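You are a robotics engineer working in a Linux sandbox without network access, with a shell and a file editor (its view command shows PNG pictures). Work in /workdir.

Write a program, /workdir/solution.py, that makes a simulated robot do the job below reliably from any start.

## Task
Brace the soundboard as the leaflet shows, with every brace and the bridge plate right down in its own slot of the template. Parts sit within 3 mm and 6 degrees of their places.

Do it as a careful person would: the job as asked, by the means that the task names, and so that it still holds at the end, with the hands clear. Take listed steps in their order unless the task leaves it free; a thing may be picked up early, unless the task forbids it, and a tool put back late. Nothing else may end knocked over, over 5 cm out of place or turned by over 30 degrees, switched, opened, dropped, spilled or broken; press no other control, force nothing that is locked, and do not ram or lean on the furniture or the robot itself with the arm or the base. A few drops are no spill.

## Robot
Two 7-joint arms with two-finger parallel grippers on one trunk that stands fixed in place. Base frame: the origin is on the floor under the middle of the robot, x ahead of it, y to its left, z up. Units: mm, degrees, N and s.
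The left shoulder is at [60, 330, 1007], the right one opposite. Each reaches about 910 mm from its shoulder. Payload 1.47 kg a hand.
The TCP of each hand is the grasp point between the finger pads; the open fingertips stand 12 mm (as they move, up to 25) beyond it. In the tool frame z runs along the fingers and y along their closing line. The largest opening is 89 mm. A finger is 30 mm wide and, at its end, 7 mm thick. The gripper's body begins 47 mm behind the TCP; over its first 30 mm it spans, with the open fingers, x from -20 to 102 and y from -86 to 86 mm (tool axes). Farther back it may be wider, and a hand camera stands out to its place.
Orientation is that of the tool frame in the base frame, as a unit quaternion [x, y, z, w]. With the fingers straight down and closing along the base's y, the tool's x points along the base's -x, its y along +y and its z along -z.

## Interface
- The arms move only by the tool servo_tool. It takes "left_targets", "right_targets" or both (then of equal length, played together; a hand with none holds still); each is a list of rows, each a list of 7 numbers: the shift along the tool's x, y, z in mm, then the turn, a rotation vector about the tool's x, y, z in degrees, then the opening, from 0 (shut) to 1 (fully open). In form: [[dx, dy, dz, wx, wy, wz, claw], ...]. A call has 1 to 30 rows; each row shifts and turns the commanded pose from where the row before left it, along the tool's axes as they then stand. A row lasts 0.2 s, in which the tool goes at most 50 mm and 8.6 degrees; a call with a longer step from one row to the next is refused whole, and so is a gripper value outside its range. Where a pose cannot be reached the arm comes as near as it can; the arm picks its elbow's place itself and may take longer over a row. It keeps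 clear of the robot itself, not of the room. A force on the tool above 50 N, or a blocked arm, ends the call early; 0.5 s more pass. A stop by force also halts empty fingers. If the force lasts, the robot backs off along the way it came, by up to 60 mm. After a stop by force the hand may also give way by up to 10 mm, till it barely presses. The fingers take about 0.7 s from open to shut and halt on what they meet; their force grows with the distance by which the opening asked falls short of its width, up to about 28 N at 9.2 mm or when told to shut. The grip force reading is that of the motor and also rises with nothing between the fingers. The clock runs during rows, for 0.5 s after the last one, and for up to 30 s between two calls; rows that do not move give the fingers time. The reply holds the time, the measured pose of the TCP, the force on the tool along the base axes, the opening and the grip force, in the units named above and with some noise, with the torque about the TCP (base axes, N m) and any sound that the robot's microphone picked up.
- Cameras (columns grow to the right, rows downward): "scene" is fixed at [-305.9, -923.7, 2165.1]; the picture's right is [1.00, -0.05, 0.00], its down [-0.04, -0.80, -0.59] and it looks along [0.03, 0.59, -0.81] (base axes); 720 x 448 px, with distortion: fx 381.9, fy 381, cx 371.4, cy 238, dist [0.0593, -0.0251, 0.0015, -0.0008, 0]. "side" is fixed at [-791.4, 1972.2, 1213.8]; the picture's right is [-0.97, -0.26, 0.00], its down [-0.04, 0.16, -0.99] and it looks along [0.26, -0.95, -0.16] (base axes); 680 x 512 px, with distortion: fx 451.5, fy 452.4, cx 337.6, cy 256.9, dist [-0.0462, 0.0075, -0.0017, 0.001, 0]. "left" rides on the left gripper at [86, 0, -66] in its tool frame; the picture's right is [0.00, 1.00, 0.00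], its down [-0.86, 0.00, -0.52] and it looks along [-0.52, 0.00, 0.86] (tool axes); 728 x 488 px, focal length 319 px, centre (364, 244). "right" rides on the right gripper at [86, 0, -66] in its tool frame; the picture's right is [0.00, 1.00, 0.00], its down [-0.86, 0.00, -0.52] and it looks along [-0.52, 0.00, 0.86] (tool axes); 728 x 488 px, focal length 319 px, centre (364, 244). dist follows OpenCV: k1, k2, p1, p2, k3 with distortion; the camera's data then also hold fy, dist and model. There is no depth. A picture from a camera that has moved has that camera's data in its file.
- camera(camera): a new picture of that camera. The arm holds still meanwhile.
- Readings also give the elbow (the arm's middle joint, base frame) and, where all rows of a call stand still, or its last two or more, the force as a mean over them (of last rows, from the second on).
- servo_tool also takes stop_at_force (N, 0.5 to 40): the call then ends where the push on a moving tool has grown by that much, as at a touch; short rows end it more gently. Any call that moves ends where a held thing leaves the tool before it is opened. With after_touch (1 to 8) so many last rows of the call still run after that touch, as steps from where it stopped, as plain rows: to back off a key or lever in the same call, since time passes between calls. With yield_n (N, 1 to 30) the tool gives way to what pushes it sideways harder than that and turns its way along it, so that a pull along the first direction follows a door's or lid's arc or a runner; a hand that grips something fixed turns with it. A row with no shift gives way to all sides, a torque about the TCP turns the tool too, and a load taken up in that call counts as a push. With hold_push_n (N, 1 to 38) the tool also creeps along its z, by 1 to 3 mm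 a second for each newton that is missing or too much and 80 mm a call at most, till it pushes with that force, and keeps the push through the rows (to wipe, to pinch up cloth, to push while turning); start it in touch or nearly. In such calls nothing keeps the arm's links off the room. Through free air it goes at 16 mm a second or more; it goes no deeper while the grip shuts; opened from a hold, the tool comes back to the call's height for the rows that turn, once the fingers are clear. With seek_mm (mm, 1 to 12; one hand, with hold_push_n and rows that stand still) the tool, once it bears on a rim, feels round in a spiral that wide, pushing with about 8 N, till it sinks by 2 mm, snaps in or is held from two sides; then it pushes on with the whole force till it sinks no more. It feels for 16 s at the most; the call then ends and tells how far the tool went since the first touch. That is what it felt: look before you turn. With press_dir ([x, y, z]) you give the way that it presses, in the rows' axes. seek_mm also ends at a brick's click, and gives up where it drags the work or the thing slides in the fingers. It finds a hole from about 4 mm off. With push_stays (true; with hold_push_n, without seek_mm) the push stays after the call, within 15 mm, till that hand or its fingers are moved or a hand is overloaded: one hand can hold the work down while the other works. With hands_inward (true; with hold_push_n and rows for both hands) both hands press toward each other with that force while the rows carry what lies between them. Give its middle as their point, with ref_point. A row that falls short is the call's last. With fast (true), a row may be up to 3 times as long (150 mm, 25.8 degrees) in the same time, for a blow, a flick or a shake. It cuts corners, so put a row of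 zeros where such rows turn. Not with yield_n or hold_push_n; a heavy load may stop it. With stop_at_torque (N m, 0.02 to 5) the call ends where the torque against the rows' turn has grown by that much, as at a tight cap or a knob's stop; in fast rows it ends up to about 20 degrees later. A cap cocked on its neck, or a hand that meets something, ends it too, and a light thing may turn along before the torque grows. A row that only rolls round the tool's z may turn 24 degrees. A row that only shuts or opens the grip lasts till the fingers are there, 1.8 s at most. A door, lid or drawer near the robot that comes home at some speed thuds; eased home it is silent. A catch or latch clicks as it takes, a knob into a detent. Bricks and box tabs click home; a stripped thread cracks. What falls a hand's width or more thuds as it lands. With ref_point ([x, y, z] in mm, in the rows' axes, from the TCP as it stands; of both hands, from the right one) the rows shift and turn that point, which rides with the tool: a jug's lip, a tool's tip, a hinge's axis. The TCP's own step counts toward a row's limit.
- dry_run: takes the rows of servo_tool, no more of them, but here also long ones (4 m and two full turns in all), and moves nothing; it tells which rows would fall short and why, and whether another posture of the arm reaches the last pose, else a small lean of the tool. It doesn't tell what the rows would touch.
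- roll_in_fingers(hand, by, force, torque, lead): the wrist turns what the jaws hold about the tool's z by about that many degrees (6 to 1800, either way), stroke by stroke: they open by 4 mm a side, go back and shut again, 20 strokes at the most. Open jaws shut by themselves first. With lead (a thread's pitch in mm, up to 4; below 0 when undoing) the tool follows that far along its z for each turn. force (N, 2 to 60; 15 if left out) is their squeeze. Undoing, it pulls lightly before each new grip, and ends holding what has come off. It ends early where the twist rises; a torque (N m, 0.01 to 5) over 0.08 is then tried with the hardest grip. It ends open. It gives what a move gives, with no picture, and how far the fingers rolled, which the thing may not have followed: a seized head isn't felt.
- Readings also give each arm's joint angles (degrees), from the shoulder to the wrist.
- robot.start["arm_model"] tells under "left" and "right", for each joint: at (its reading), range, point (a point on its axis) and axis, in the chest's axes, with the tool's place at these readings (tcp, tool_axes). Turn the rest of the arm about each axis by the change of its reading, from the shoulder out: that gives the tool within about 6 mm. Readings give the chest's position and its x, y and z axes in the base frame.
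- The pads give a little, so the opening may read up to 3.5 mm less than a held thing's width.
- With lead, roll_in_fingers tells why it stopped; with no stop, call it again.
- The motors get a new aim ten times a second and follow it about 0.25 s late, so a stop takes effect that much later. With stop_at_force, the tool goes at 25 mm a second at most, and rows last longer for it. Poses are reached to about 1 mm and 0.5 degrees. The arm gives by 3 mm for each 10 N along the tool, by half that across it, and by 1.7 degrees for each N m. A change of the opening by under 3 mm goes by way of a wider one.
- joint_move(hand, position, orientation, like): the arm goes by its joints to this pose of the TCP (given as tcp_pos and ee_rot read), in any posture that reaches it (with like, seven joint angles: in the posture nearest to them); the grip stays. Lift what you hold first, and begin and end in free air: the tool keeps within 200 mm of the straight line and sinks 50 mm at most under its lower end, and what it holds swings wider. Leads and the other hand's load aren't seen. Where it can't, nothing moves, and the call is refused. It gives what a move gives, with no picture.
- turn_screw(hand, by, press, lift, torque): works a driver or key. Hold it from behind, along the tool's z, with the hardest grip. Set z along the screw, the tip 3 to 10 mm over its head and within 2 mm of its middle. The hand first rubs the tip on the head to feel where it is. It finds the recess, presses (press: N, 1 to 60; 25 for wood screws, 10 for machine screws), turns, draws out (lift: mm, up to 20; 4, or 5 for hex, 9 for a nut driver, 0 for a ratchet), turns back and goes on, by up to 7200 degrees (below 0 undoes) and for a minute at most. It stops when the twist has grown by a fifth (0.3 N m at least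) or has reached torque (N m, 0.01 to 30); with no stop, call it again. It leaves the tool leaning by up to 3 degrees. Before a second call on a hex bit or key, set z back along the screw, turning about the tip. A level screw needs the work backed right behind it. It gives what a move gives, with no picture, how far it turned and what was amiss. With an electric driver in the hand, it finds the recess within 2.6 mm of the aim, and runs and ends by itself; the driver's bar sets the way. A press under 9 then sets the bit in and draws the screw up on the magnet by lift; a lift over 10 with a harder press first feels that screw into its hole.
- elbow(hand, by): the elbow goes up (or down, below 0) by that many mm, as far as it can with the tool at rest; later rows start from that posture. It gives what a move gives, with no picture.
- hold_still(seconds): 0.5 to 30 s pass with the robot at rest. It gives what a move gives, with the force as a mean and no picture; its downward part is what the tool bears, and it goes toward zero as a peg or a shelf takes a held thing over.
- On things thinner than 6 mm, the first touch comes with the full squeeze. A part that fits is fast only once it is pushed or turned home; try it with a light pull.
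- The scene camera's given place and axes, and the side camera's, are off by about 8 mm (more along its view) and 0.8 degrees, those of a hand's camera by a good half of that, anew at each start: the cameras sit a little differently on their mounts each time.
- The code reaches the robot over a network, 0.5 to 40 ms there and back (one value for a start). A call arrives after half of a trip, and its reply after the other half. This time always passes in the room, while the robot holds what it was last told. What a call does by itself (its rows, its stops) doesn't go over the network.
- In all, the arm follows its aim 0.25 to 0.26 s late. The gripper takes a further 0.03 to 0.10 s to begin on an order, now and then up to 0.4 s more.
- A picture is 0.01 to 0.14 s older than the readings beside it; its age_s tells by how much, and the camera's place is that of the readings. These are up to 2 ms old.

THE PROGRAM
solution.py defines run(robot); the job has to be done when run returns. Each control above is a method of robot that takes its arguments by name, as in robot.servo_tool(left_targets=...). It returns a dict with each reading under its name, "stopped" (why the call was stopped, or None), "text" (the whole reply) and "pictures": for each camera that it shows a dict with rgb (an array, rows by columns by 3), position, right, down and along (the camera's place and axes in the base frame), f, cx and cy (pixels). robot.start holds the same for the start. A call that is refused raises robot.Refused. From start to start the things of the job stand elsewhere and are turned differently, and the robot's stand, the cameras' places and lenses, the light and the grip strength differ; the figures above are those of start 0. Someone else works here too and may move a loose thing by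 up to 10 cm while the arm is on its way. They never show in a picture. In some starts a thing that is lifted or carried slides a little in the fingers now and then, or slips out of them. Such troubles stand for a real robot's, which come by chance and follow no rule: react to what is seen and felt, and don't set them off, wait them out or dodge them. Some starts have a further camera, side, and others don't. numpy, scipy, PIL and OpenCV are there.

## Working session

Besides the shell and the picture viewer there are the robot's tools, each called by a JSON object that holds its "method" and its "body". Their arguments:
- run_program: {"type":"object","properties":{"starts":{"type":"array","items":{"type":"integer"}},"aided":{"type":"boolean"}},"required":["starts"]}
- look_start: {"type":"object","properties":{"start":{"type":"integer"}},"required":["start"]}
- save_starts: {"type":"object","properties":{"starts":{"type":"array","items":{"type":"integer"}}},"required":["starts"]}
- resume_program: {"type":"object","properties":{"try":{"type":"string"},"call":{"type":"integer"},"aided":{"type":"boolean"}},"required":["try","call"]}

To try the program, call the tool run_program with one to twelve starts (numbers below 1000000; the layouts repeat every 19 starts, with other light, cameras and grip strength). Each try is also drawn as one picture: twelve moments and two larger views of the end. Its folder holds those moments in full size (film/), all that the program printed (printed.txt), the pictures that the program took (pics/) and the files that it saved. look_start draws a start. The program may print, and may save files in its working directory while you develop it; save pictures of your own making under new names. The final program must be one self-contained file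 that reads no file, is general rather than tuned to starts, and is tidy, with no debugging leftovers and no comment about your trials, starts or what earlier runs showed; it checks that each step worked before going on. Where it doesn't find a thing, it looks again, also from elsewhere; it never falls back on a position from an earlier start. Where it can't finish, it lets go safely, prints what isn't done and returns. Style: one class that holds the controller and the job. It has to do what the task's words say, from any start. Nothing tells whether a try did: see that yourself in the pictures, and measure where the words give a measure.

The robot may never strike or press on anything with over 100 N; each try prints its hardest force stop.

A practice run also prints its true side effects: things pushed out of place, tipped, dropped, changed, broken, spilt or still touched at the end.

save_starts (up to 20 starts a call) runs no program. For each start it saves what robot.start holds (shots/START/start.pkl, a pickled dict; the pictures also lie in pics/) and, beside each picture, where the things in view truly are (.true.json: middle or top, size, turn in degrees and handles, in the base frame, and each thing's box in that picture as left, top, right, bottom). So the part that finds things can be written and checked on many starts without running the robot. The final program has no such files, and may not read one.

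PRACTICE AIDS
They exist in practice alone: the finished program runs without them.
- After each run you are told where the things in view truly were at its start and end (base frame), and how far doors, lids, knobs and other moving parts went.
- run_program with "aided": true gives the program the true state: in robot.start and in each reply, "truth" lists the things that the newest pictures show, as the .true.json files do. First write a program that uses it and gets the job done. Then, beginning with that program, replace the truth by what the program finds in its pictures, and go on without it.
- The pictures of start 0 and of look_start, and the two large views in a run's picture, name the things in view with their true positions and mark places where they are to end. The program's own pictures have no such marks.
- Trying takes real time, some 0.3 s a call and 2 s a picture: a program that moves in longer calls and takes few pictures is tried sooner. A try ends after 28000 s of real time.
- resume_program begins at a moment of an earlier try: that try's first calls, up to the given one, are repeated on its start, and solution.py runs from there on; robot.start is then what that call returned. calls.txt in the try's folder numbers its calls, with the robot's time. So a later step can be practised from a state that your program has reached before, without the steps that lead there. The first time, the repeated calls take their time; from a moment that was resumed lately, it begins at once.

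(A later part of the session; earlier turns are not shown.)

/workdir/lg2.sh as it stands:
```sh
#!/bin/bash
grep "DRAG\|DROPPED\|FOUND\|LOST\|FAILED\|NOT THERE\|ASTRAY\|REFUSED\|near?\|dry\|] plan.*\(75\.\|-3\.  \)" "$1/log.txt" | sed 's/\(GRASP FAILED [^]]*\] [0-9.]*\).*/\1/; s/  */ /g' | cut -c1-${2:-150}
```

```bash
cd /workdir; for s in 1016 1017 1019 1011; do echo "== $s"; ./lg2.sh runs/017_start$s 190; done
```

```text
== 1016
[75] DROPPED notched brace roll 0 [ 3.57 290.55 51.5 1.55 0.01 0. ]
[75] LOST [ 3.57 290.55 51.5 ]
[87] FOUND notched brace [ 3.7 288.04 -20.46 1.21 -0.06 -1.25] centre [ 3.69 288.22 -12.11] 0.97 937 [78, 81, 84, 87]
[120] DROPPED bridging brace roll 0 [ -2.58 -233.31 49.7 0.05 -0.11 0.09]
[120] LOST [ -2.58 -233.31 49.7 ]
[132] NOT FOUND bridging brace [ -2.58 -233.31 49.7 ]
[173] NOT FOUND bridging brace (-80, 0)
[185] NOT FOUND bridging brace (80, 0)
[198] FOUND bridging brace [ -3.15 -288.99 -16.08 1.04 -0.07 -93.3 ] centre [ -3.3 -280.65 -16.56] 0.94 825 [189, 192, 195, 198]
[198] plan bridging brace right cost 9.91 from [ -3.15 -289. -16.56 1.04 -0.07 -90. ] to [-149.82 -19.35 75. 0. 0. -45. ] grip [ 33. -21.5 8.35 0. 0. -90. ]
[198] plan bridging brace left cost 14.21 from [-149.82 -19.35 75. 0. 0. -45. ] to [ 26.15 26.15 0. -135. 0. 0. ] grip [-19.44 0. 33.49 0. 12. 180. ]
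[216] ASTRAY [ 65.53 69.99 -33.59 -30.01 13.95 -54.66] ['left hand out of reach, approached as far as the arm can: row 17 (row 17: the arm is stretched; short by 9.0 mm and 5.0 degrees)'] [1
[217] ASTRAY [ 5.14 -10.58 27.4 0.27 0.06 0.34] ['left hand out of reach, approached as far as the arm can: row 1 (row 1: the arm is stretched; short by 10.0 mm and 0.0 degrees)'] [19.5, 75.
[217] REFUSED 67, in call
[218] ASTRAY [ 82.4 65.38 -52.43 -32.59 13.27 -60.86] ['left hand out of reach, approached as far as the arm can: row 1 (row 1: the arm is stretched; short by 6.0 mm and 2.0 degrees)'] [20.2
[223] plan bridging brace left cost 7.85 from [-150.51 -24.57 80.14 0.06 0.08 -90. ] to [-149.82 -19.35 75. -155. 0. -45. ] grip [-21. -21.5 8.35 0. 0. -90. ]
[223] plan bridging brace right cost 20.90 from [-149.82 -19.35 75. -155. 0. -45. ] to [ 26.15 26.15 0. -135. 0. 0. ] grip [ 69. -0. 30.92 180. 0. 180. ]
[229] NOT THERE
[242] FOUND bridging brace [-155.68 -10.76 4.8 -1.82 -5.49 -85.4 ] centre [-155.48 -2.43 5.47] 0.83 747 [233, 236, 239, 242]
[242] plan bridging brace right cost 10.13 from [-155.74 -10.78 5.47 -1.82 -5.49 -90. ] to [-149.82 -19.35 75. -25. 0. -45. ] grip [ 33. -21.5 8.35 0. 0. -90. ]
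[242] plan bridging brace left cost 13.96 from [-149.82 -19.35 75. -25. 0. -45. ] to [ 26.15 26.15 0. -135. 0. 0. ] grip [-19.44 0. 33.49 0. 12. 180. ]
[261] ASTRAY [ 93.71 77.34 -50.43 -38.25 17.87 -61.37] ['left hand out of reach, approached as far as the arm can: row 11 (row 11: the arm is stretched; short by 5.0 mm and 2.0 degrees)'] [2
[262] ASTRAY [ 1.73 -7.92 15.8 0.3 0.1 -0.17] ['left hand out of reach, approached as far as the arm can: row 2 (row 2: the arm is stretched; short by 18.0 mm and 0.0 degrees)'] [23.5, 69.0,
[262] REFUSED 67, in call
[263] ASTRAY [ 89.92 78.75 -66.39 -37.84 17.63 -61.26] ['left hand out of reach, approached as far as the arm can: row 1 (row 1: the arm is stretched; short by 7.0 mm and 4.0 degrees)'] [23.
[280] plan bridging brace left cost 7.60 from [-151.57 -20.66 80.3 -25.05 -0.23 -90. ] to [-149.82 -19.35 75. -155. 0. -45. ] grip [-21. -21.5 8.35 0. 0. -90. ]
[280] plan bridging brace right cost 20.90 from [-149.82 -19.35 75. -155. 0. -45. ] to [ 26.15 26.15 0. -135. 0. 0. ] grip [ 69. -0. 30.92 180. 0. 180. ]
[280] DRAG bridging brace left bearable 45.00 touch 0.00 slide 3.00 [-151.57 -20.66 80.3 -25.05 -0.23 -90. ] to [-131.57 -20.66 80.3 -25.05 -0.23 -90. ]
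[298] NOT FOUND bridging brace [-131.57 -20.66 80.3 ]
[338] NOT FOUND bridging brace (-80, 0)
[350] NOT FOUND bridging brace (80, 0)
[363] NOT FOUND bridging brace (-80, -330)
[375] NOT FOUND bridging brace (80, -330)
[389] NOT FOUND bridging brace (-80, 350)
[401] NOT FOUND bridging brace (80, 350)
[414] NOT FOUND bridging brace (-80, -170)
[426] NOT FOUND bridging brace (80, -170)
[441] NOT FOUND bridging brace (-80, 170)
[453] NOT FOUND bridging brace (80, 170)
[466] NOT FOUND bridging brace (-80, -470)
[479] NOT FOUND bridging brace (80, -470)
[492] NOT FOUND bridging brace (-80, 490)
[504] NOT FOUND bridging brace (80, 490)
== 1017
[74] DROPPED notched brace roll -35 [ 18.48 325.64 55.7 -2.55 0.03 -35.14]
[74] LOST [ 18.48 325.64 55.7 ]
[86] FOUND notched brace [ 18.3 317.09 -20.24 -2.29 0.12 -1.13] centre [ 18.32 317.25 -11.89] 0.96 929 [77, 80, 83, 86]
[141] near? [-0.16 -0.71 4.07 0. -1.68 0.06] 1.00 371
[172] near? [ 2.97 0.46 4.72 0. -1.71 -0.03] 0.99 373
[206] near? [ 1.75 0.8 4.77 -0. -2.07 0.16] 1.00 369
[239] near? [ 3.57 0.99 4.53 -0. -1.81 0.22] 0.99 372
[258] near? [ 3.66 2.35 4.7 0. -0.17 0.08] 0.41 150
[271] NOT FOUND notched brace [-26.15 26.15 0. ]
[312] near? [ 2.71 0.63 4.95 -0. -1.86 -0.02] 0.99 373
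[344] near? [ 1.15 0.73 5.64 0. -1.83 0.14] 0.99 371
[375] near? [ 2.95 0.84 4.35 0. -1.97 0.15] 0.99 373
[412] near? [ 2.35 -0.55 4.5 -0. -2.15 -0.06] 0.98 366
[431] near? [ 3.11 2.35 5.18 -0. 0.12 0.05] 0.41 151
[445] NOT FOUND notched brace [-26.15 26.15 0. ]
[478] near? [ 2.49 0.08 5.03 0. -1.85 0.05] 0.98 366
[503] ASTRAY [ 2.85 -0.96 -6.57 -0.11 0.03 0.24] [] [27.4, 51.0, -6.9, 71.3, 9.4, 52.7, -26.9]
[526] near? [ 2.66 0.18 4.4 0. -1.84 0.09] 0.99 373
[589] DROPPED long tone bar roll 0 [-65.03 236.31 53.47 -7.56 -0.13 -0.19]
[589] LOST [-65.03 236.31 53.47]
[601] FOUND long tone bar [-63.73 232.43 4.24 171.8 0.08 0.5 ] centre [-63.73 232.5 12.24] 0.97 553 [592, 595, 598, 601]
[631] DROPPED short tone bar roll 0 [-37.47 422.43 50.17 144.84 -0.18 0.09]
[631] LOST [-37.47 422.43 50.17]
[643] FOUND short tone bar [-94.2 361.17 -17.13 134.03 -0.06 -91.28] centre [-99.95 355.61 -17.31] 0.99 419 [634, 637, 640, 643]
[643] plan short tone bar left cost 2.73 from [-94.2 361.17 -17.31 134.03 -0.06 -90. ] to [-150.03 79.94 75. 155. 0. -45. ] grip [ 21. -21.99 8. 180. 0. 90. ]
[643] plan short tone bar right cost 22.67 from [-150.03 79.94 75. 155. 0. -45. ] to [ 43.47 179.25 0. -21.45 0. 0. ] grip [-60.71 0. 35. 0. -35. 180. ]
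[685] LOST [ -14.22 -136.48 36. ]
[697] FOUND finger brace [ -69.78 -237.68 5.11 137.18 -10.76 -102.36] centre [ -75.32 -243.19 3.43] 0.96 147 [688, 691, 694, 697]
[697] plan finger brace right cost 5.33 from [ -69.89 -237.33 3.43 137.18 -10.76 -90. ] to [-150.03 79.94 75. 0. 0. -45. ] grip [ 33. -21.99 8. 0. 0. -90. ]
[697] plan finger brace left cost 12.37 from [-150.03 79.94 75. 0. 0. -45. ] to [ 90.6 21.47 0. -24.83 0. 0. ] grip [-23.88 0. 34.83 0. -24. 180. ]
[755] plan wide brace left cost 38.48 from [-73.41 429.42 -21. 175.01 0. 0. ] to [ 0. -163.16 0. 180. 0. 0. ] grip [ 58.35 -0. 35.14 180. -35. 180. ]
[789] DROPPED stub brace roll 35 [ 71.42 -182.88 56.34 9.5 -5.05 28.17]
[789] LOST [ 71.42 -182.88 56.34]
[801] FOUND stub brace [ 64.62 -188.27 9.01 -1.98 0.15 90.51] centre [ 64.35 -196.26 8.94] 0.99 159 [792, 795, 798, 801]
[801] plan stub brace right cost 4.09 from [ 64.62 -188.27 8.94 -1.98 0.15 90. ] to [-150.03 79.94 75. 155. 0. 45. ] grip [-21. 21.99 8. 0. 0. 90. ]
[801] plan stub brace left cost 2.82 from [-150.03 79.94 75. 155. 0. 45. ] to [-162. -35. -3. 125. 0. 0.] grip [ 21. -0. 30.87 180. 0. 180. ]
[825] plan stub brace left cost 13.62 from [-162. -35. -3. 125. 0. 0.] to [125.68 72.52 0. 155.17 0. 0. ] grip [ 14.39 -0. 35.05 180. -30. 180. ]
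[847] near? [-0.37 0.19 1.04 -0. 3.17 -0.22] 1.00 84
[898] DROPPED stub brace roll 0 [ -34.91 -372.79 51.1 -172.21 0.11 0.04]
[898] LOST [ -34.91 -372.79 51.1 ]
[910] FOUND stub brace [ -36.11 -376.96 -21.06 4.91 -0.03 -0.24] centre [ -36.11 -376.93 -13.06] 1.00 168 [901, 904, 907, 910]
[931] plan stub brace right cost 5.65 from [ 116.18 -349.44 -21. -175.17 0. 0. ] to [ -64.05 -119.1 0. -90. 0. 0. ] grip [ 1.55 -0. 33.45 180. -12. 180. ]
== 1019
[102] plan bridge plate right cost 12.12 from [ 75.5 -457.41 -7. -11.53 0. 0. ] to [ 0. 63. 0. 0. 0. 0.] grip [ -1.37 0. 21.79 0. -12. 180. ]
[113] DROPPED bridge plate roll 0 [ 54.72 -306.16 51.63 -8.45 -0.32 -0.18]
[113] LOST [ 54.72 -306.16 51.63]
[125] FOUND bridge plate [ 53.36 -303.75 -20.21 -2.86 0.12 0.37] centre [ 53.36 -303.76 -18.71] 1.00 412 [116, 119, 122, 125]
[125] DRAG bridge plate right bearable 147.00 touch 0.00 slide 3.00 [ 53.36 -303.75 -20.21 -2.86 0.12 0.37] to [ 63.36 -286.43 -20.21 -2.86 0.12 0.37]
[142] FOUND bridge plate [ 63.02 -288.57 -20.05 -2.91 0.15 0.51] centre [ 63.02 -288.59 -18.55] 0.96 397 [133, 136, 139, 142]
[178] DROPPED long tone bar roll 0 [ 29.41 316.59 50.06 -5.03 -0.01 0.02]
[178] LOST [ 29.41 316.59 50.06]
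[190] FOUND long tone bar [ 30.54 314.92 -20.31 175.22 0.01 1.16] centre [ 30.55 315.08 -12.32] 0.87 493 [181, 184, 187, 190]
[190] plan long tone bar left cost 0.17 from [ 30.55 315.08 -20.32 175.22 0.01 0. ] to [ -7.36 147.59 0. 158.55 0. 0. ] grip [ -0. -0. 30.87 180. 0. 180. ]
[241] DROPPED finger brace roll 0 [ -34.84 -150.31 50.53 -16.66 0.22 0.04]
[241] LOST [ -34.84 -150.31 50.53]
[253] FOUND finger brace [ -30.99 -146.35 4.2 163.96 -0.47 -0.92] centre [ -30.96 -146.49 12.19] 0.96 216 [244, 247, 250, 253]
[272] plan finger brace right cost 0.12 from [ -75.51 -431.5 -21. -167.11 0. 0. ] to [ -90.6 21.47 0. -155.17 0. 0. ] grip [ -0. -0. 30.87 180. 0. 180. ]
[283] DROPPED finger brace roll 35 [ -91.73 -92.1 57.07 -158.72 -0. -34.64]
[283] LOST [-91.73 -92.1 57.07]
[295] NOT FOUND finger brace [-91.73 -92.1 57.07]
[334] NOT FOUND finger brace (-80, 0)
[346] NOT FOUND finger brace (80, 0)
[358] NOT FOUND finger brace (-80, -330)
[370] NOT FOUND finger brace (80, -330)
[383] NOT FOUND finger brace (-80, 350)
[395] NOT FOUND finger brace (80, 350)
[408] FOUND finger brace [-102.11 -113.23 7.77 162.09 -0.21 62.99] centre [ -99.91 -106.46 11.4 ] 0.93 142 [399, 402, 405, 408]
[408] plan finger brace right cost 4.14 from [-102.37 -114.07 11.4 162.09 -0.21 90. ] to [-149.76 132.01 75. 180. 0. 45. ] grip [ -33. 21.99 8. -180. 0. -90. ]
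[408] plan finger brace left cost 2.77 from [-149.76 132.01 75. 180. 0. 45. ] to [ -90.6 21.47 0. -155.17 0. 0. ] grip [ 21. -0. 30.87 180. 0. 180. ]
[423] GRASP FAILED [-1.23 -1.19 -0.1 0.25 -0.24 0.17] 25.50
[429] LOST [-101.61 -113.41 36.52]
[441] FOUND finger brace [-117.8 -110.8 8.41 139.68 0.21 89.15] centre [-112.62 -104.7 8.53] 1.00 219 [432, 435, 438, 441]
[441] plan finger brace right cost 2.67 from [-117.8 -110.8 8.53 139.68 0.21 90. ] to [-149.76 132.01 75. 155. 0. 45. ] grip [21. 21.99 8. 0. 0. 90. ]
[441] plan finger brace left cost 3.82 from [-149.76 132.01 75. 155. 0. 45. ] to [-90.6 21.47 0. 24.83 0. 0. ] grip [-21. -0. 30.87 180. 0. 180. ]
[484] DROPPED wide brace roll -35 [-64.44 195.94 57.57 165.74 3.94 31.76]
[484] LOST [-64.44 195.94 57.57]
[497] FOUND wide brace [-64.74 197.13 4.37 164.54 -0.11 1.06] centre [-64.69 197.27 12.37] 0.98 630 [488, 491, 494, 497]
[548] DROPPED stub brace roll 0 [ -51.61 -125.34 49.35 -159.04 0.02 -0.01]
[548] LOST [ -51.61 -125.34 49.35]
[560] FOUND stub brace [ -53.57 -121.02 7.74 29.85 0.35 88.94] centre [ -49.59 -127.96 7.89] 1.00 160 [551, 554, 557, 560]
[560] plan stub brace right cost 3.77 from [ -53.57 -121.02 7.89 29.85 0.35 90. ] to [-149.76 132.01 75. 155. 0. 45. ] grip [21. 21.99 8. 0. 0. 90. ]
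[560] plan stub brace left cost 3.82 from [-149.76 132.01 75. 155. 0. 45. ] to [-125.68 72.52 0. 24.83 0. 0. ] grip [-21. -0. 30.87 180. 0. 180. ]
[568] GRASP FAILED [-0.52 -0.06 0.23 -0.17 -0.04 -0.14] 25.90
[581] FOUND stub brace [ -90.41 -119.63 8.45 35.43 0.49 90.56] centre [ -85.77 -126.15 8.37] 0.99 158 [572, 575, 578, 581]
[581] plan stub brace right cost 3.72 from [ -90.41 -119.63 8.37 35.43 0.49 90. ] to [-149.76 132.01 75. 155. 0. 45. ] grip [21. 21.99 8. 0. 0. 90. ]
[581] plan stub brace left cost 3.82 from [-149.76 132.01 75. 155. 0. 45. ] to [-125.68 72.52 0. 24.83 0. 0. ] grip [-21. -0. 30.87 180. 0. 180. ]
[612] plan stub brace right cost 0.85 from [ -53.84 -348.37 -21. -175.02 0. 0. ] to [ 64.05 -119.1 0. -90. 0. 0. ] grip [ -0. -0. 30.87 180. 0. 180. ]
== 1011
[74] DROPPED notched brace roll 0 [ -39.04 267.68 49.32 -155.11 0.01 0.01]
[74] LOST [-39.04 267.68 49.32]
[86] FOUND notched brace [ -55.72 317.21 -7.42 -163.4 -3.1 -84.7 ] centre [-53.3 309.25 -6.65] 0.89 810 [77, 80, 83, 86]
[86] plan notched brace left cost 2.60 from [ -55.69 317.25 -6.65 -163.4 -3.1 -90. ] to [-100.13 32.48 75. -155. 0. -45. ] grip [ 21. -21.5 8.35 180. 0. 90. ]
[86] plan notched brace right cost 3.62 from [-100.13 32.48 75. -155. 0. -45. ] to [-26.15 26.15 0. -45. 0. 0. ] grip [-21. -0. 30.92 180. 0. 180. ]
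[171] DROPPED long tone bar roll 0 [-12.9 466.1 53. 171.56 -0.13 -0.2 ]
[171] LOST [-12.9 466.1 53. ]
[183] FOUND long tone bar [-12.15 464.64 -19.86 171.66 0.03 1. ] centre [-12.13 464.78 -11.86] 0.96 545 [174, 177, 180, 183]
[316] DROPPED stub brace roll 0 [-111.18 -52.78 49.55 -161.89 0.01 -0. ]
[316] LOST [-111.18 -52.78 49.55]
[329] FOUND stub brace [-124.99 -33.86 5.35 38.73 -10.19 -92.96] centre [-129.93 -27.59 4.94] 0.90 144 [319, 322, 325, 329]
[329] plan stub brace left cost 3.93 from [-124.93 -33.83 4.94 38.73 -10.19 -90. ] to [-100.13 32.48 75. 180. 0. -45. ] grip [-21. -21.99 8. 180. 0. 90. ]
[329] plan stub brace right cost 2.77 from [-100.13 32.48 75. 180. 0. -45. ] to [-125.68 72.52 0. -155.17 0. 0. ] grip [ 21. -0. 30.87 180. 0. 180. ]
[339] ASTRAY [ 0.01 -0.23 0.87 8.43 -0.19 0.03] ['left hand out of reach, approached as far as the arm can: row 5 (row 5: the arm is stretched; short by 1.0 mm and 8.0 degrees)'] [42.3, 75.8
[341] DROPPED stub brace roll -42 [-135.7 -21.04 54.57 38.56 -10.25 -56.2 ]
[341] LOST [-135.7 -21.04 54.57]
[354] FOUND stub brace [-164.24 -6.04 0.48 53.14 -0.03 89.52] centre [-157.84 -10.84 0.55] 0.99 159 [345, 348, 351, 354]
[354] plan stub brace right cost 3.54 from [-164.24 -6.04 0.55 53.14 -0.03 90. ] to [-100.13 32.48 75. 155. 0. 45. ] grip [-21. 21.99 8. 0. 0. 90. ]
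[354] plan stub brace left cost 3.02 from [-100.13 32.48 75. 155. 0. 45. ] to [-125.68 72.52 0. -155.17 0. 0. ] grip [ 21. -0. 30.87 180. 0. 180. ]
[395] DROPPED stub brace roll 0 [ 15.88 -275.69 51.2 -36.78 0.05 0.16]
[395] LOST [ 15.88 -275.69 51.2 ]
[407] FOUND stub brace [ 17.48 -274.83 -21.25 144.13 -0.02 0.6 ] centre [ 17.53 -274.77 -13.25] 0.96 177 [398, 401, 404, 407]
[435] LOST [ -31.59 -216.24 34.68]
[447] FOUND stub brace [ -2.47 -303.69 -20.65 32.44 0.15 -0.78] centre [ -2.51 -303.59 -12.65] 0.98 175 [438, 441, 444, 447]
```

View /workdir/runs/017_start1016/film.png

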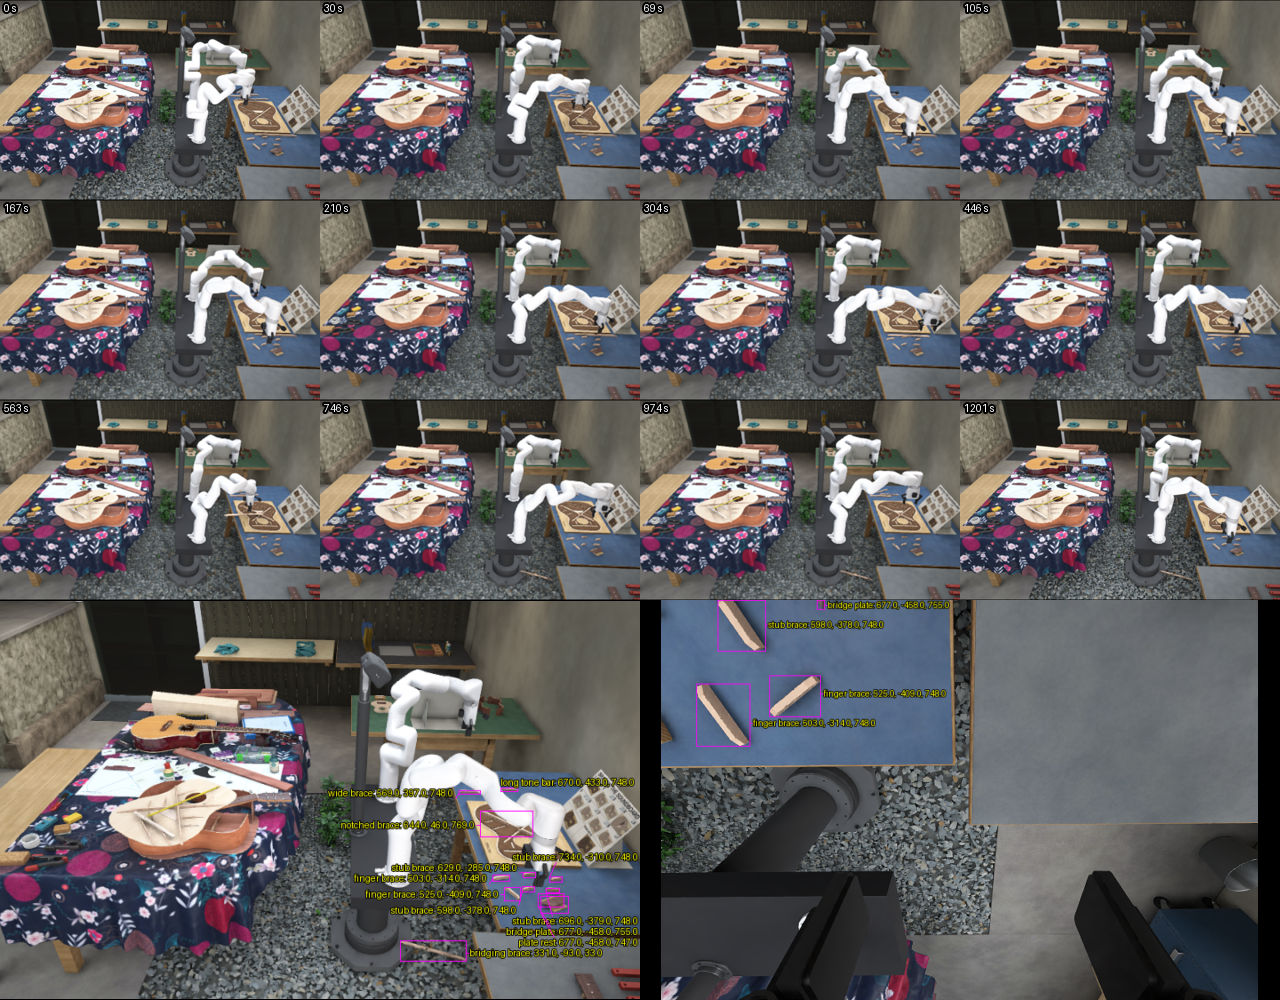

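```bash
cd /workdir && awk -F'[][]' '$2>=198 && $2<=232' runs/017_start1016/log.txt | grep -v "guess\|match" | sed 's/  */ /g' | cut -c1-330
```

```text
[198] truth bridging brace [ -2.74 -281.1 -17.17] 1.00 90 [740.0, 749.0]
[198] notch {('bridging brace', 1): 233.75, ('bridging brace', -1): 5.14}
[198] FOUND bridging brace [ -3.15 -288.99 -16.08 1.04 -0.07 -93.3 ] centre [ -3.3 -280.65 -16.56] 0.94 825 [189, 192, 195, 198]
[198] ===== bridging brace
[198] plan bridging brace right cost 9.91 from [ -3.15 -289. -16.56 1.04 -0.07 -90. ] to [-149.82 -19.35 75. 0. 0. -45. ] grip [ 33. -21.5 8.35 0. 0. -90. ]
[198] plan bridging brace left cost 14.21 from [-149.82 -19.35 75. 0. 0. -45. ] to [ 26.15 26.15 0. -135. 0. 0. ] grip [-19.44 0. 33.49 0. 12. 180. ]
[199] move right [ 29.28 -280.97 64.43 0.97 -0.33 179.75] err [-0.4 0.91 0.55 -0.25 0.25 0.07] F [-0.6, 0.3, 0.3] w 88.60 q7 6.80 t 445.80 
[202] fresh 202 [-0. 0. -0.53 -0. 0.07 -0. ] 0.99 173
[203] move right [ 29.17 -281.28 27.43 0.97 0.02 179.75] err [-0.55 0.97 1.56 -0.25 -0.09 0.02] F [-0.4, 0.5, 0.9] w 26.80 q7 6.90 t 448.90 
[204] move right [ 29.07 -280.99 4.43 0.97 0.02 179.75] err [-0.65 0.68 0.56 -0.25 -0.09 0.02] F [-0.2, 0.4, -0.6] w 26.80 q7 7.00 t 451.00 
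[205] gripped 17.30 27.50 [0.4, 0.9, 0.3] rel [-0.66 1.28 0.36 0.09 -0.09 0.02]
[206] move right [ 27.98 -280.47 57.23 0.97 0.01 -179.91] err [-1.06 0.14 0.19 0.09 -0. 0.02] F [0.3, -0.2, -0.9] w 17.30 q7 6.50 t 453.70 
[207] move right [-118.14 -31.1 95.07 0.12 0.14 -135.1 ] err [-0.67 2.47 -1.37 -0.1 -0.1 0.01] F [0.3, 0.1, -0.5] w 17.30 q7 -18.40 t 457.30 
[208] move left [-152.97 56.82 153.74 -8.51 8.58 134.54] err [ 0.27 0.57 -0.35 0.29 -0.05 -0.04] F [0.6, -0.8, 0.4] w 27.00 q7 -23.00 t 460.70 
[209] move left [-165.42 19.13 114.74 -8.69 8.6 134.06] err [-0.62 -0.47 0.28 -0.17 -0.19 0.07] F [-0.5, 0.3, 0.0] w 27.00 q7 -25.50 t 462.60 
[210] move left [-169.74 1.03 97.54 -8.69 8.6 134.06] err [ 0.34 0.11 0.59 -0.17 -0.19 0.07] F [-0.3, -0.5, 0.3] w 27.00 q7 -26.40 t 465.00 
[211] gripped 9.10 27.60 [0.2, 0.1, -0.4] rel [ 0.1 -0.52 0.42 -0.17 -0.19 0.07]
[213] move right [-117.28 -80.59 145.79 -0.03 0.08 -134.99] err [ 0.91 -0.03 -0.85 -0. 0. -0. ] F [0.0, 1.1, 0.2] w 28.40 q7 -18.10 t 469.20 
[214] move right [-180.34 -628.85 256.01 0.05 -0.22 -179.91] err [ 1.3 -0.6 0.1 0.11 0.23 -0.23] F [0.3, 0.2, -0.3] w 88.90 q7 -32.60 t 473.50 
[215] move left [-170.24 1.53 117.54 -8.69 8.6 134.06] err [-0.32 -0.24 -0.08 -0.17 -0. 0.07] F [0.4, -0.3, 0.0] w 9.00 q7 -24.10 t 474.50 
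[216] ASTRAY [ 65.53 69.99 -33.59 -30.01 13.95 -54.66] ['left hand out of reach, approached as far as the arm can: row 17 (row 17: the arm is stretched; short by 9.0 mm and 5.0 degrees)'] [15.7, 75.2, 51.1, 21.7, -35.7, 113.0, -32.4]
[216] move left [-71.32 20.84 94.71 -69.98 10.9 156.75] err [ 84.62 65.17 -44.52 -33.78 14.16 -63.06] F [0.5, 0.0, -0.6] w 9.00 q7 -32.40 t 480.40 
[217] ASTRAY [ 5.14 -10.58 27.4 0.27 0.06 0.34] ['left hand out of reach, approached as far as the arm can: row 1 (row 1: the arm is stretched; short by 10.0 mm and 0.0 degrees)'] [19.5, 75.1, 38.6, 16.1, -25.3, 114.7, -35.7]
[217] move left [-72.52 20.94 105.21 -70.27 10.7 156.97] err [ 5.14 -10.58 27.4 0.27 0.06 0.34] F [-0.2, -1.0, 0.5] w 9.00 q7 -35.70 t 481.30 
[217] REFUSED 67, in call
[218] ASTRAY [ 82.4 65.38 -52.43 -32.59 13.27 -60.86] ['left hand out of reach, approached as far as the arm can: row 1 (row 1: the arm is stretched; short by 6.0 mm and 2.0 degrees)'] [20.2, 74.2, 33.1, 17.5, -21.6, 113.7, -38.2]
[218] move left [-71.12 21.34 102.91 -72.27 10.81 157.7 ] err [ 82.4 65.38 -52.43 -32.59 13.27 -60.86] F [-0.1, 0.0, -1.2] w 9.00 q7 -38.20 t 482.20 
[219] move left [-170.04 2.03 118.44 -8.47 8.45 134.34] err [-0.33 0.04 -1.08 0.08 0.26 0.02] F [-0.1, -0.3, 0.5] w 9.00 q7 -7.40 t 486.20 
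[220] move left [-170.04 0.83 118.14 -8.58 8.41 134.34] err [0.02 0.09 0.53 0.09 0.21 0.13] F [-0.4, 0.8, 0.3] w 9.00 q7 -7.30 t 486.90 
[221] move left [-169.24 1.13 96.24 -8.56 8.92 134.26] err [ 0.46 1.25 -1.18 0.01 -0.13 -0.25] F [0.3, -0.4, 0.5] w 9.00 q7 -8.20 t 491.90 
[221] touch [0. 0.] -1.37 [ 0.62 1. -1.11 0.06 0.13 0.25] [0.3, -0.4, 0.5] [-0.01, 0.0, 0.03]
[223] move left [-169.23 1.73 126.54 -8.46 8.95 134.16] err [-0.19 -0.21 -0.46 -0.12 0.05 -0.09] F [0.3, 0.1, 0.3] w 15.90 q7 -6.60 t 494.40 
[223] ===== bridging brace
[223] plan bridging brace left cost 7.85 from [-150.51 -24.57 80.14 0.06 0.08 -90. ] to [-149.82 -19.35 75. -155. 0. -45. ] grip [-21. -21.5 8.35 0. 0. -90. ]
[223] plan bridging brace right cost 20.90 from [-149.82 -19.35 75. -155. 0. -45. ] to [ 26.15 26.15 0. -135. 0. 0. ] grip [ 69. -0. 30.92 180. 0. 180. ]
[224] move left [-169.43 1.33 134.74 -8.46 8.95 134.16] err [-0.09 0.1 0.5 0. 0. 0. ] F [-0.1, 0.2, -0.4] w 15.90 q7 -5.40 t 502.80 
[225] joint move left [-0.15 0.13 -0.37 0.12 -0.17 0.12] [40.1, 17.0, -3.8, 102.8, 1.3, 60.5, 35.8] 504.90 None
[226] move left [-171.24 -16.17 161.64 0.06 -0.33 179.77] err [ 0.25 -0.07 0.03 -0.23 0.4 0. ] F [0.9, 0.0, 1.5] w 89.20 q7 35.90 t 506.10 
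[229] fresh 229 [ 0.17 0. 0. 0. -0.83 0.74] 0.03 4
[229] NOT THERE
[230] move left [-180.63 589.64 256.36 -0.05 0.25 -180. ] err [-1.4 0.6 0.1 0. -0.23 -0. ] F [0.4, 0.2, -0.6] w 89.20 q7 -36.80 t 511.20 
[231] move right [-238.74 -9.58 243.19 89.99 0.02 179.85] err [-0.94 2.28 0.57 -0.15 -0.02 0.01] F [0.6, 0.3, 1.4] w 88.90 q7 -43.50 t 515.80 
```

```bash
cd /workdir && awk -F'[][]' '$2>=84 && $2<=175' runs/017_start1017/log.txt | grep -v "guess\|match" | sed 's/  */ /g' | cut -c1-200 | head -120
```

```text
[84] move left [ -83.07 312.54 234.07 -90.07 -0.06 -179.94] err [ 0.55 2.09 -1.46 0.06 0.06 0.07] F [-0.5, -0.1, 1.3] w 88.60 q7 -79.70 t 135.40 
[86] truth notched brace [ 17.95 317.17 -13.36] -2.00 0 [740.0, 757.0]
[86] notch {('notched brace', 1): 10.13, ('notched brace', -1): 138.96}
[86] FOUND notched brace [ 18.3 317.09 -20.24 -2.29 0.12 -1.13] centre [ 18.32 317.25 -11.89] 0.96 929 [77, 80, 83, 86]
[86] ===== notched brace
[86] plan notched brace left cost 2.61 from [ 18.3 317.25 -20.24 -2.29 0.12 0. ] to [-26.15 26.15 0. -45. 0. 0. ] grip [-18.18 0. 30.92 0. 0. 180. ]
[87] move left [ 1.28 318.33 68.75 -2.28 0.14 -179.86] err [ 1.07 -0.39 1.96 0.14 -0.01 -0.01] F [0.0, 0.0, 0.2] w 88.60 q7 1.50 t 169.20 
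[90] fresh 90 [ 0.52 0.03 0. 0. -0. -0.07] 0.99 178
[91] move left [ 0.27 319.54 33.45 -2.51 0.25 -179.87] err [ 0.01 -1.54 1.26 0.14 -0.13 0.2 ] F [-0.4, 0.5, -0.6] w 18.90 q7 0.90 t 172.20 
[92] move left [ 0.76 317.55 10.45 -2.51 0.25 -179.87] err [ 0.58 0.43 0.26 0.14 -0.13 0.2 ] F [-1.2, 0.1, 0.2] w 18.90 q7 0.90 t 174.40 
[93] gripped 9.30 27.80 [0.7, -0.2, -0.5] rel [ 0.58 0.43 0.26 0.14 -0.13 0.2 ]
[94] move left [ 1.28 318.63 67.25 -2.51 0.25 -179.87] err [ 0.47 -0.67 -0.18 0.14 -0. 0.2 ] F [-0.2, 0.4, -0.3] w 9.00 q7 1.50 t 177.00 
[95] move left [-37.97 36.82 67.74 -44.51 -0.22 179.99] err [ 1.7 0.82 -1.08 -0.01 0.35 -0.49] F [0.8, 0.4, -0.1] w 9.00 q7 -11.30 t 180.40 
[96] move left [-38.48 39.23 41.74 -45.02 -0.01 179.9 ] err [-0.37 -0.53 -0.08 -0.1 0.14 0.02] F [-0.2, -0.1, -0.8] w 9.00 q7 -11.90 t 181.90 
[97] move left [-38.09 38.44 31.04 -45.02 0.14 179.96] err [ 0.47 -0.25 -3.38 -0.04 -0.01 0.02] F [-0.4, -0.1, 3.8] w 9.00 q7 -11.80 t 185.20 
[97] touch [0. 0.] 0.38 [ 0.47 0.22 0.38 -0.04 0.01 -0.02] [-0.4, -0.1, 3.8] [0.27, 0.22, -0.01]
[98] move left [-38.59 38.74 30.94 -45.02 -0.22 179.99] err [-0.09 -0.11 -1.9 -0.01 0.35 0.02] F [-1.1, 0.6, 4.5] w 9.00 q7 -11.90 t 187.60 
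[98] wiggle [ 0.1 0.09 0.39 -0.01 -0.35 -0.02] [-1.1, 0.6, 4.5]
[100] move left [-38.98 38.62 58.64 -45.02 0.09 179.86] err [ 0.09 1.2 0.9 0. -0. 0.11] F [-0.5, 0.6, 0.0] w 16.10 q7 -11.80 t 190.10 
[101] move left [-85.84 -16.33 156.03 -45.02 -0.01 179.9 ] err [ 2.45 -2.38 1.99 -0.1 0.01 0.02] F [-0.7, -0.1, 0.5] w 88.90 q7 -5.40 t 191.50 
[104] move left [ -1.76 90.28 158.95 -45.11 -4.72 -178.89] err [ 0.57 2.04 -1.17 0.09 -0.17 0.07] F [-0.9, -0.1, 0.3] w 88.90 q7 -17.30 t 194.80 
[106] truth notched brace [-25.99 26.15 7.53] -45.00 0 [761.0, 778.0]
[106] seated? notched brace [103, 106] [-0.92 0.23 -0.01 0. -0.03 -0.11] ends [-0.12 0.09] 0.97 363
[106] ===== bridging brace
[106] plan bridging brace right cost 12.99 from [ -32.89 -296.88 -21. 3.16 0. 0. ] to [ 26.15 26.15 0. -135. 0. 0. ] grip [ 0.79 0. 32.35 0. 6. 180. ]
[107] move left [-180.53 689.31 255.67 0.24 0.25 179.91] err [-0.4 0.7 0.3 -0.11 -0.23 -0.23] F [-0.6, -0.4, 0.0] w 88.90 q7 -35.50 t 200.80 
[108] move right [ -30.68 -298.11 72.09 3.21 6.09 179.93] err [ 1.26 1.35 -0.88 -0.08 -0.09 -0.05] F [-0.1, 0.5, 0.9] w 88.80 q7 -12.80 t 203.90 
[111] fresh 111 [-1.66 -0.08 0. 0. 0. 0.01] 1.00 178
[112] move right [ -31.38 -296.92 35.19 3.21 6.2 -179.96] err [ 0.78 0.07 0.08 0.04 -0.2 -0.05] F [0.3, -0.1, 0.1] w 19.00 q7 -13.00 t 207.70 
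[113] move right [ -32.19 -296.02 10.89 3.21 6.2 -179.96] err [ 0.06 -0.86 0.45 0.04 -0.2 -0.05] F [0.0, -0.5, 1.1] w 19.00 q7 -13.10 t 209.80 
[114] gripped 9.00 28.10 [0.8, 0.6, -0.2] rel [ 0.14 -0.86 0.25 0.04 -0.09 -0.05]
[115] move right [ -32.58 -297.41 68.39 3.21 6.09 179.93] err [-0.59 0.5 -0.24 -0.08 -0. -0.05] F [0.8, 0.0, -0.3] w 9.00 q7 -12.50 t 212.50 
[116] move right [ 26.03 26.39 67.9 -135.03 6.3 -179.98] err [-0.97 0.25 0.3 0.02 -0.21 0.03] F [1.3, -0.5, -0.1] w 9.00 q7 143.20 t 218.20 
[117] move right [ 24.93 26.09 54.2 -135.14 6.2 179.97] err [-0.01 0.82 -0.11 -0.02 -0.11 0.14] F [0.2, 0.6, -0.4] w 9.00 q7 142.90 t 219.40 
[118] move right [ 26.33 25.08 39.3 -135.13 5.86 -179.8 ] err [ -1.36 -0.88 -10.12 0.21 0.23 0.13] F [0.3, 0.2, -0.3] w 9.00 q7 142.80 t 224.00 stopped in row 20 (right hand): the force on the tool ch
[118] touch [0. 0.] 7.21 [-0.15 0.99 7.2 0.2 -0.23 -0.15] [0.3, 0.2, -0.3] [0.01, 0.0, 0.0]
[119] move right [ 26.63 25.68 38.8 -135.02 5.66 -179.63] err [-1.14 -0.67 -9.64 0.37 0.43 0.02] F [-0.1, 0.2, 0.8] w 9.00 q7 143.10 t 227.20 stopped in row 13 (right hand): the force on the tool chan
[119] touch [-0.8 0. ] 6.71 [-0.68 0.88 6.7 0.37 -0.43 -0.05] [-0.1, 0.2, 0.8] [0.0, -0.01, 0.02]
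[120] move right [ 25.13 25.08 38.7 -135.02 5.96 -179.75] err [-1.25 -0.03 -9.53 0.25 0.13 0.02] F [0.1, 0.3, 0.0] w 9.00 q7 142.80 t 230.30 stopped in row 13 (right hand): the force on the tool chang
[120] touch [0.8 0. ] 6.61 [ 0.64 0.17 6.61 0.24 -0.13 -0.05] [0.1, 0.3, 0.0] [0.02, -0.01, 0.01]
[121] move right [ 25.93 25.88 36.8 -135.02 5.56 -179.67] err [-1.38 -0.83 -7.6 0.33 0.53 0.02] F [-0.8, 0.0, 0.7] w 9.00 q7 143.10 t 233.40 stopped in row 13 (right hand): the force on the tool chang
[121] touch [ 0. -0.8] 4.71 [-0.26 0.21 4.7 0.32 -0.53 -0.05] [-0.8, 0.0, 0.7] [0.06, -0.04, 0.01]
[122] move right [ 26.13 26.08 36.9 -135.03 5.75 -179.84] err [-0.87 -0.83 -7.76 0.16 0.34 0.03] F [-1.2, -0.3, 1.3] w 9.00 q7 143.00 t 236.10 stopped in row 11 (right hand): the force on the tool cha
[122] touch [-0.8 -0.8] 4.81 [-0.65 0.12 4.8 0.16 -0.34 -0.04] [-1.2, -0.3, 1.3] [-0.01, 0.04, 0.0]
[123] move right [ 25.03 24.78 36.6 -135.03 5.75 -179.84] err [-0.74 -0.97 -7.47 0.16 0.34 0.03] F [-1.0, -0.1, 0.3] w 9.00 q7 142.90 t 238.90 stopped in row 11 (right hand): the force on the tool cha
[123] touch [ 0.8 -0.8] 4.51 [ 1.04 0.26 4.5 0.16 -0.34 -0.04] [-1.0, -0.1, 0.3] [0.0, 0.07, 0.01]
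[124] move right [ 25.33 26.18 36.7 -135.13 6.01 -179.87] err [-1.15 -1. -7.53 0.15 0.08 0.13] F [0.8, -1.5, 0.9] w 9.00 q7 142.90 t 241.80 stopped in row 12 (right hand): the force on the tool change
[124] touch [ 0. -1.6] 4.61 [-0.3 -0.53 4.61 0.13 -0.08 -0.15] [0.8, -1.5, 0.9] [-0.06, 0.03, 0.01]
[125] move right [ 25.83 25.18 36.9 -134.88 5.9 -179.9 ] err [-0.82 -0.46 -7.76 0.09 0.19 -0.12] F [0.0, -0.1, 1.4] w 9.00 q7 142.80 t 244.50 stopped in row 11 (right hand): the force on the tool chan
[125] touch [0. 0.] 4.81 [ 0.11 0.51 4.8 0.1 -0.19 0.11] [0.0, -0.1, 1.4] [0.0, 0.04, 0.05]
[126] move right [ 26.43 26.08 36.8 -135.03 6. -179.86] err [-0.28 -1.04 -7.72 0.14 0.08 0.03] F [-2.6, -1.1, 0.4] w 9.00 q7 142.90 t 246.80 stopped in row 9 (right hand): the force on the tool change
[126] touch [-1.6 -0.8] 4.71 [-1.01 0.32 4.71 0.14 -0.08 -0.04] [-2.6, -1.1, 0.4] [0.07, -0.03, 0.03]
[127] move right [ 24.23 24.58 36.2 -135.03 5.9 -179.9 ] err [-0.79 -0.55 -7.06 0.1 0.19 0.03] F [-0.4, 0.6, 1.2] w 9.00 q7 142.70 t 250.00 stopped in row 13 (right hand): the force on the tool change
[127] touch [ 1.6 -0.8] 4.11 [ 1.67 -0.2 4.1 0.1 -0.19 -0.04] [-0.4, 0.6, 1.2] [0.01, -0.03, 0.0]
[128] move right [ 24.73 26.08 36.8 -135.03 5.79 -179.95] err [-0.67 -1.34 -7.68 0.05 0.3 0.03] F [-0.1, -1.0, 0.5] w 9.00 q7 143.10 t 253.00 stopped in row 12 (right hand): the force on the tool chan
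[128] touch [ 0. -2.3] 4.71 [ 0.31 -0.93 4.7 0.05 -0.3 -0.04] [-0.1, -1.0, 0.5] [-0.04, 0.04, -0.08]
[129] move right [ 26.03 25.08 37.5 -134.77 5.64 -179.87] err [-0.96 0.03 -8.35 0.1 0.44 -0.23] F [-1.4, 0.0, 0.8] w 9.00 q7 143.00 t 256.10 stopped in row 13 (right hand): the force on the tool chang
[129] touch [0. 0.7] 5.41 [ 0.18 0.74 5.4 0.13 -0.44 0.21] [-1.4, 0.0, 0.8] [0.01, -0.02, 0.05]
[130] move right [ 26.63 25.88 38.4 -134.89 5.73 179.91] err [ 0.55 -1.33 -9.42 -0.1 0.35 -0.11] F [-2.4, -2.0, 1.1] w 9.00 q7 143.00 t 258.50 stopped in row 10 (right hand): the force on the tool cha
[130] touch [-2.6 -0.8] 6.31 [-0.86 0.47 6.3 -0.09 -0.35 0.12] [-2.4, -2.0, 1.1] [-0.04, 0.0, 0.0]
[131] move right [ 24.03 24.58 36.4 -134.88 6.05 -179.96] err [-1.67 -0.41 -7.17 0.03 0.04 -0.12] F [0.5, 0.6, 1.0] w 9.00 q7 142.60 t 262.60 stopped in row 17 (right hand): the force on the tool chan
[131] touch [ 2.6 -0.8] 4.31 [ 1.72 -0.37 4.31 0.04 -0.04 0.11] [0.5, 0.6, 1.0] [-0.04, -0.01, -0.03]
[132] move right [ 26.33 26.28 38. -134.89 5.95 180. ] err [ 1.51 -0.83 -9.12 -0.01 0.14 -0.11] F [-1.8, -1.9, 1.4] w 9.00 q7 143.00 t 264.90 stopped in row 8 (right hand): the force on the tool chang
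[132] touch [-3.6 -0.8] 5.91 [-1.05 0.03 5.9 -0. -0.14 0.11] [-1.8, -1.9, 1.4] [0.01, 0.0, 0.07]
[133] move right [ 24.03 24.78 36.2 -134.88 6.05 -179.96] err [-2.78 -0.27 -6.85 0.03 0.04 -0.12] F [0.6, -0.3, 0.5] w 9.00 q7 142.70 t 269.20 stopped in row 18 (right hand): the force on the tool cha
[133] touch [ 3.6 -0.8] 4.11 [ 1.58 -0.51 4.11 0.04 -0.04 0.11] [0.6, -0.3, 0.5] [0.0, 0.02, 0.0]
[135] move right [ 22.43 24.29 66. -134.88 6.05 -179.96] err [-0.07 0.64 0.11 -0. 0. 0. ] F [0.5, 0.0, -0.1] w 16.10 q7 143.40 t 271.90 
[136] move right [ -13.25 82.32 158.99 -134.72 0.09 -179.95] err [-0.82 0.11 0.02 0.05 -0.09 -0.28] F [-0.3, -0.8, -0.1] w 88.60 q7 154.50 t 274.00 
[139] move right [ 61.95 -28.49 164.2 -134.45 9.24 -176.23] err [-2.99 0.25 -0.85 0.03 0.04 -0.25] F [-0.4, -0.7, -0.6] w 88.60 q7 141.20 t 277.20 
[141] truth bridging brace [24.82 25.08 14.4 ] -135.00 2 [761.0, 788.0]
[141] seated? bridging brace [138, 141] [-0.17 -0.71 4.07 0. -1.68 0.06] ends [-1.14 9.29] 1.00 371
[141] near? [-0.16 -0.71 4.07 0. -1.68 0.06] 1.00 371
[141] ===== bridging brace
[141] plan bridging brace right cost 2.40 from [ 25.76 26.77 4.07 -134.94 -1.68 0. ] to [ 26.15 26.15 0. -135. 0. 0. ] grip [ 0.79 -0. 32.35 180. -6. 180. ]
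[142] move right [ 24.94 26.7 95.6 44.92 -4.3 179.95] err [-0.84 -0.54 0.77 -0.06 -0.02 0.14] F [-0.7, 0.1, 0.5] w 88.60 q7 -22.40 t 284.90 
[145] fresh 145 [-6.11 0.45 -0. -0. -0. -0.07] 0.98 185
[146] move right [ 26.33 26.19 59.8 44.92 -4.19 179.99] err [-0.25 0.65 0.62 -0.02 -0.13 0.14] F [0.4, -1.2, -0.3] w 18.90 q7 -22.50 t 287.80 
[147] move right [ 26.53 26.98 35.5 44.92 -4.19 179.99] err [ 0.43 0.23 0.97 -0.02 -0.13 0.14] F [-1.3, -0.3, -0.3] w 18.90 q7 -22.50 t 290.00 
[148] gripped 9.40 27.10 [-0.2, -0.5, 0.6] rel [ 0.28 0.22 1.06 -0. -0.12 -0.26]
[149] move right [ 26.23 26.68 38.4 45.43 -4.2 179.97] err [-0.32 0.22 0.51 -0. -0. -0.37] F [0.1, 0.0, -0.2] w 9.40 q7 -22.90 t 291.80 
[150] move right [ 25.53 25.38 38.6 44.87 -6.01 179.87] err [-0.61 0.1 0.27 -0.15 0.13 0.13] F [0.6, 0.2, -0.9] w 9.40 q7 -23.00 t 292.70 
[151] move right [ 26.63 25.28 38.8 44.87 -6.01 179.87] err [ 0.15 0.95 -0.19 -0.15 0.13 0.13] F [-0.9, 0.4, -0.1] w 8.60 q7 -23.10 t 294.20 
[152] move right [ 26.43 25.68 35.6 44.87 -5.71 179.74] err [ 1.01 0.53 -7.2 -0.27 -0.17 0.13] F [-0.2, -0.2, 0.8] w 8.60 q7 -22.80 t 296.90 stopped in row 11 (right hand): the force on the tool chang
[152] touch [0. 0.] 4.27 [-0.18 0.67 4.27 0.26 -0.17 -0.15] [-0.2, -0.2, 0.8] [-0.05, 0.02, 0.01]
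[153] move right [ 26.43 25.98 35.7 44.87 -5.6 179.78] err [ 0.44 0.31 -7.36 -0.23 -0.27 0.13] F [-1.2, -0.7, 0.4] w 8.60 q7 -22.70 t 299.40 stopped in row 10 (right hand): the force on the tool chang
[153] touch [-0.8 0. ] 4.37 [-0.33 0.43 4.37 0.21 -0.27 -0.15] [-1.2, -0.7, 0.4] [-0.04, 0.03, 0.04]
[154] move right [ 25.93 25.98 35.1 45.22 -6.09 -179.94] err [ 1.62 -0.04 -6.64 0.08 0.22 -0.22] F [1.4, 1.8, 0.6] w 8.60 q7 -23.40 t 302.60 stopped in row 12 (right hand): the force on the tool chang
[154] touch [0.8 0. ] 3.77 [-0.25 -0.07 3.77 -0.06 0.22 0.22] [1.4, 1.8, 0.6] [0.03, -0.04, -0.04]
[155] move right [ 26.33 26.18 35. 45.07 -5.43 179.97] err [ 1.23 0.9 -6.58 -0.02 -0.45 -0.07] F [0.4, -0.7, 0.8] w 8.60 q7 -23.00 t 305.40 stopped in row 11 (right hand): the force on the tool change
[155] touch [ 0. -0.8] 3.67 [-0.31 0.12 3.67 0.03 -0.45 0.07] [0.4, -0.7, 0.8] [-0.02, 0.06, 0.01]
[156] move right [ 26.73 25.68 35. 45.21 -5.52 -179.83] err [ 1.16 -0.06 -6.59 0.2 -0.36 -0.21] F [-0.4, 1.3, -0.1] w 8.60 q7 -23.30 t 307.90 stopped in row 10 (right hand): the force on the tool chan
[156] touch [0. 0.8] 3.67 [-0.29 0.64 3.67 -0.17 -0.36 0.23] [-0.4, 1.3, -0.1] [0.01, 0.05, -0.04]
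[157] move right [ 26.93 25.78 35.3 45.22 -5.94 180. ] err [-0.19 0.81 -7.03 0.02 0.07 -0.22] F [-1.5, 0.3, 1.7] w 8.60 q7 -23.20 t 310.80 stopped in row 12 (right hand): the force on the tool change
[157] touch [-1.6 0. ] 3.97 [-0.73 0.81 3.97 0. 0.07 0.22] [-1.5, 0.3, 1.7] [-0.04, 0.07, 0.04]
[158] move right [ 26.43 25.98 35. 45.22 -6.05 179.95] err [ 2.75 0.31 -6.42 -0.02 0.17 -0.22] F [0.8, 1.9, 6.5] w 8.60 q7 -23.20 t 313.90 
[158] touch [1.6 0. ] 3.67 [-0.58 0.34 3.67 0.05 0.17 0.22] [0.8, 1.9, 6.5] [-0.14, 0.18, -0.05]
[159] move right [ 25.53 26.88 34.5 45.12 -5.75 179.83] err [ 1.11 0.54 -6.09 -0.15 -0.12 -0.12] F [0.5, 0.6, 1.0] w 8.60 q7 -22.80 t 317.50 stopped in row 15 (right hand): the force on the tool chang
[159] touch [ 0. -1.5] 3.17 [-0.42 -0.87 3.17 0.16 -0.12 0.11] [0.5, 0.6, 1.0] [-0.05, 0.01, -0.01]
[160] move right [ 26.73 25.78 34.7 45.23 -5.9 179.89] err [ 1.2 -0.83 -6.28 -0.09 0.02 -0.23] F [0.7, 2.6, -0.1] w 8.60 q7 -23.10 t 320.60 stopped in row 12 (right hand): the force on the tool change
[160] touch [0. 1.5] 3.37 [-0.57 0.73 3.37 0.11 0.02 0.22] [0.7, 2.6, -0.1] [0.06, 0.0, 0.06]
[161] move right [ 26.43 26.18 34.9 45.13 -5.6 179.77] err [-1.29 0.17 -6.74 -0.21 -0.27 -0.13] F [-0.1, 0.0, 0.4] w 8.60 q7 -22.80 t 323.30 stopped in row 11 (right hand): the force on the tool chang
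[161] touch [-2.6 0. ] 3.57 [-0.47 0.3 3.57 0.23 -0.27 0.1 ] [-0.1, 0.0, 0.4] [-0.02, 0.08, -0.02]
[162] move right [ 26.33 25.98 35.6 45.14 -6.39 179.57] err [ 3.74 0.24 -6.92 -0.42 0.51 -0.14] F [0.6, 1.1, 0.5] w 8.60 q7 -23.00 t 326.90 stopped in row 14 (right hand): the force on the tool change
[162] touch [2.6 0. ] 4.27 [-0.69 0.48 4.28 0.43 0.51 0.09] [0.6, 1.1, 0.5] [-0.01, 0.01, 0.01]
[163] move right [ 29.73 28.78 38.39 44.98 -6.07 179.71] err [ 2.22 0.67 -9.89 -0.29 0.19 0.02] F [-1.2, -1.5, 0.7] w 8.60 q7 -22.60 t 329.30 stopped in row 9 (right hand): the force on the tool chang
[163] touch [-3.6 0. ] 7.07 [-4.9 0.83 7.07 0.29 0.19 -0.05] [-1.2, -1.5, 0.7] [0.0, 0.0, 0.02]
[164] move right [ 26.03 25.88 35.1 44.99 -6.34 179.47] err [ 4.4 0.1 -6.35 -0.53 0.46 0.01] F [0.9, 1.1, 1.0] w 8.60 q7 -22.70 t 333.80 stopped in row 19 (right hand): the force on the tool change
[164] touch [3.6 0. ] 3.77 [-0.38 0.39 3.78 0.53 0.46 -0.06] [0.9, 1.1, 1.0] [0.0, 0.02, 0.01]
[166] move right [ 27.83 27.49 65.39 45.06 -6.57 179.12] err [ 3.05 0.21 0.14 -0.34 0.24 -0.06] F [-1.0, 0.3, 0.7] w 15.90 q7 -22.30 t 336.30 
[167] move right [ 52.85 -34.79 157.41 45.31 -4.96 177.92] err [-0.42 -0.46 2.22 -0.22 0.31 -0.22] F [-0.6, 0.4, -1.0] w 88.70 q7 -27.30 t 337.60 
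[170] move right [-32.25 72.72 159.19 45.03 -0.32 179.61] err [ 1.68 0.39 -0.26 -0.39 0.32 -0.03] F [0.5, 0.2, -1.1] w 88.70 q7 -15.00 t 340.30 
[172] truth bridging brace [24.82 25.08 14.4 ] -135.00 2 [761.0, 788.0]
[172] seated? bridging brace [169, 172] [ 2.99 0.45 4.78 -0. -1.68 -0.03] ends [-0.43 9.99] 0.99 373
[172] near? [ 2.97 0.46 4.72 0. -1.71 -0.03] 0.99 373
[172] ===== bridging brace
[172] plan bridging brace right cost 2.40 from [ 24.37 23.73 4.72 -135.03 -1.71 0. ] to [ 26.15 26.15 0. -135. 0. 0. ] grip [ 0.79 -0. 32.35 180. -6. 180. ]
[173] move right [ 25.54 24.4 99.5 45.22 -4.45 180. ] err [ 1.3 0.35 -2.32 0.02 0.17 -0.25] F [-0.5, 1.0, 1.0] w 88.70 q7 -22.20 t 343.60 
```

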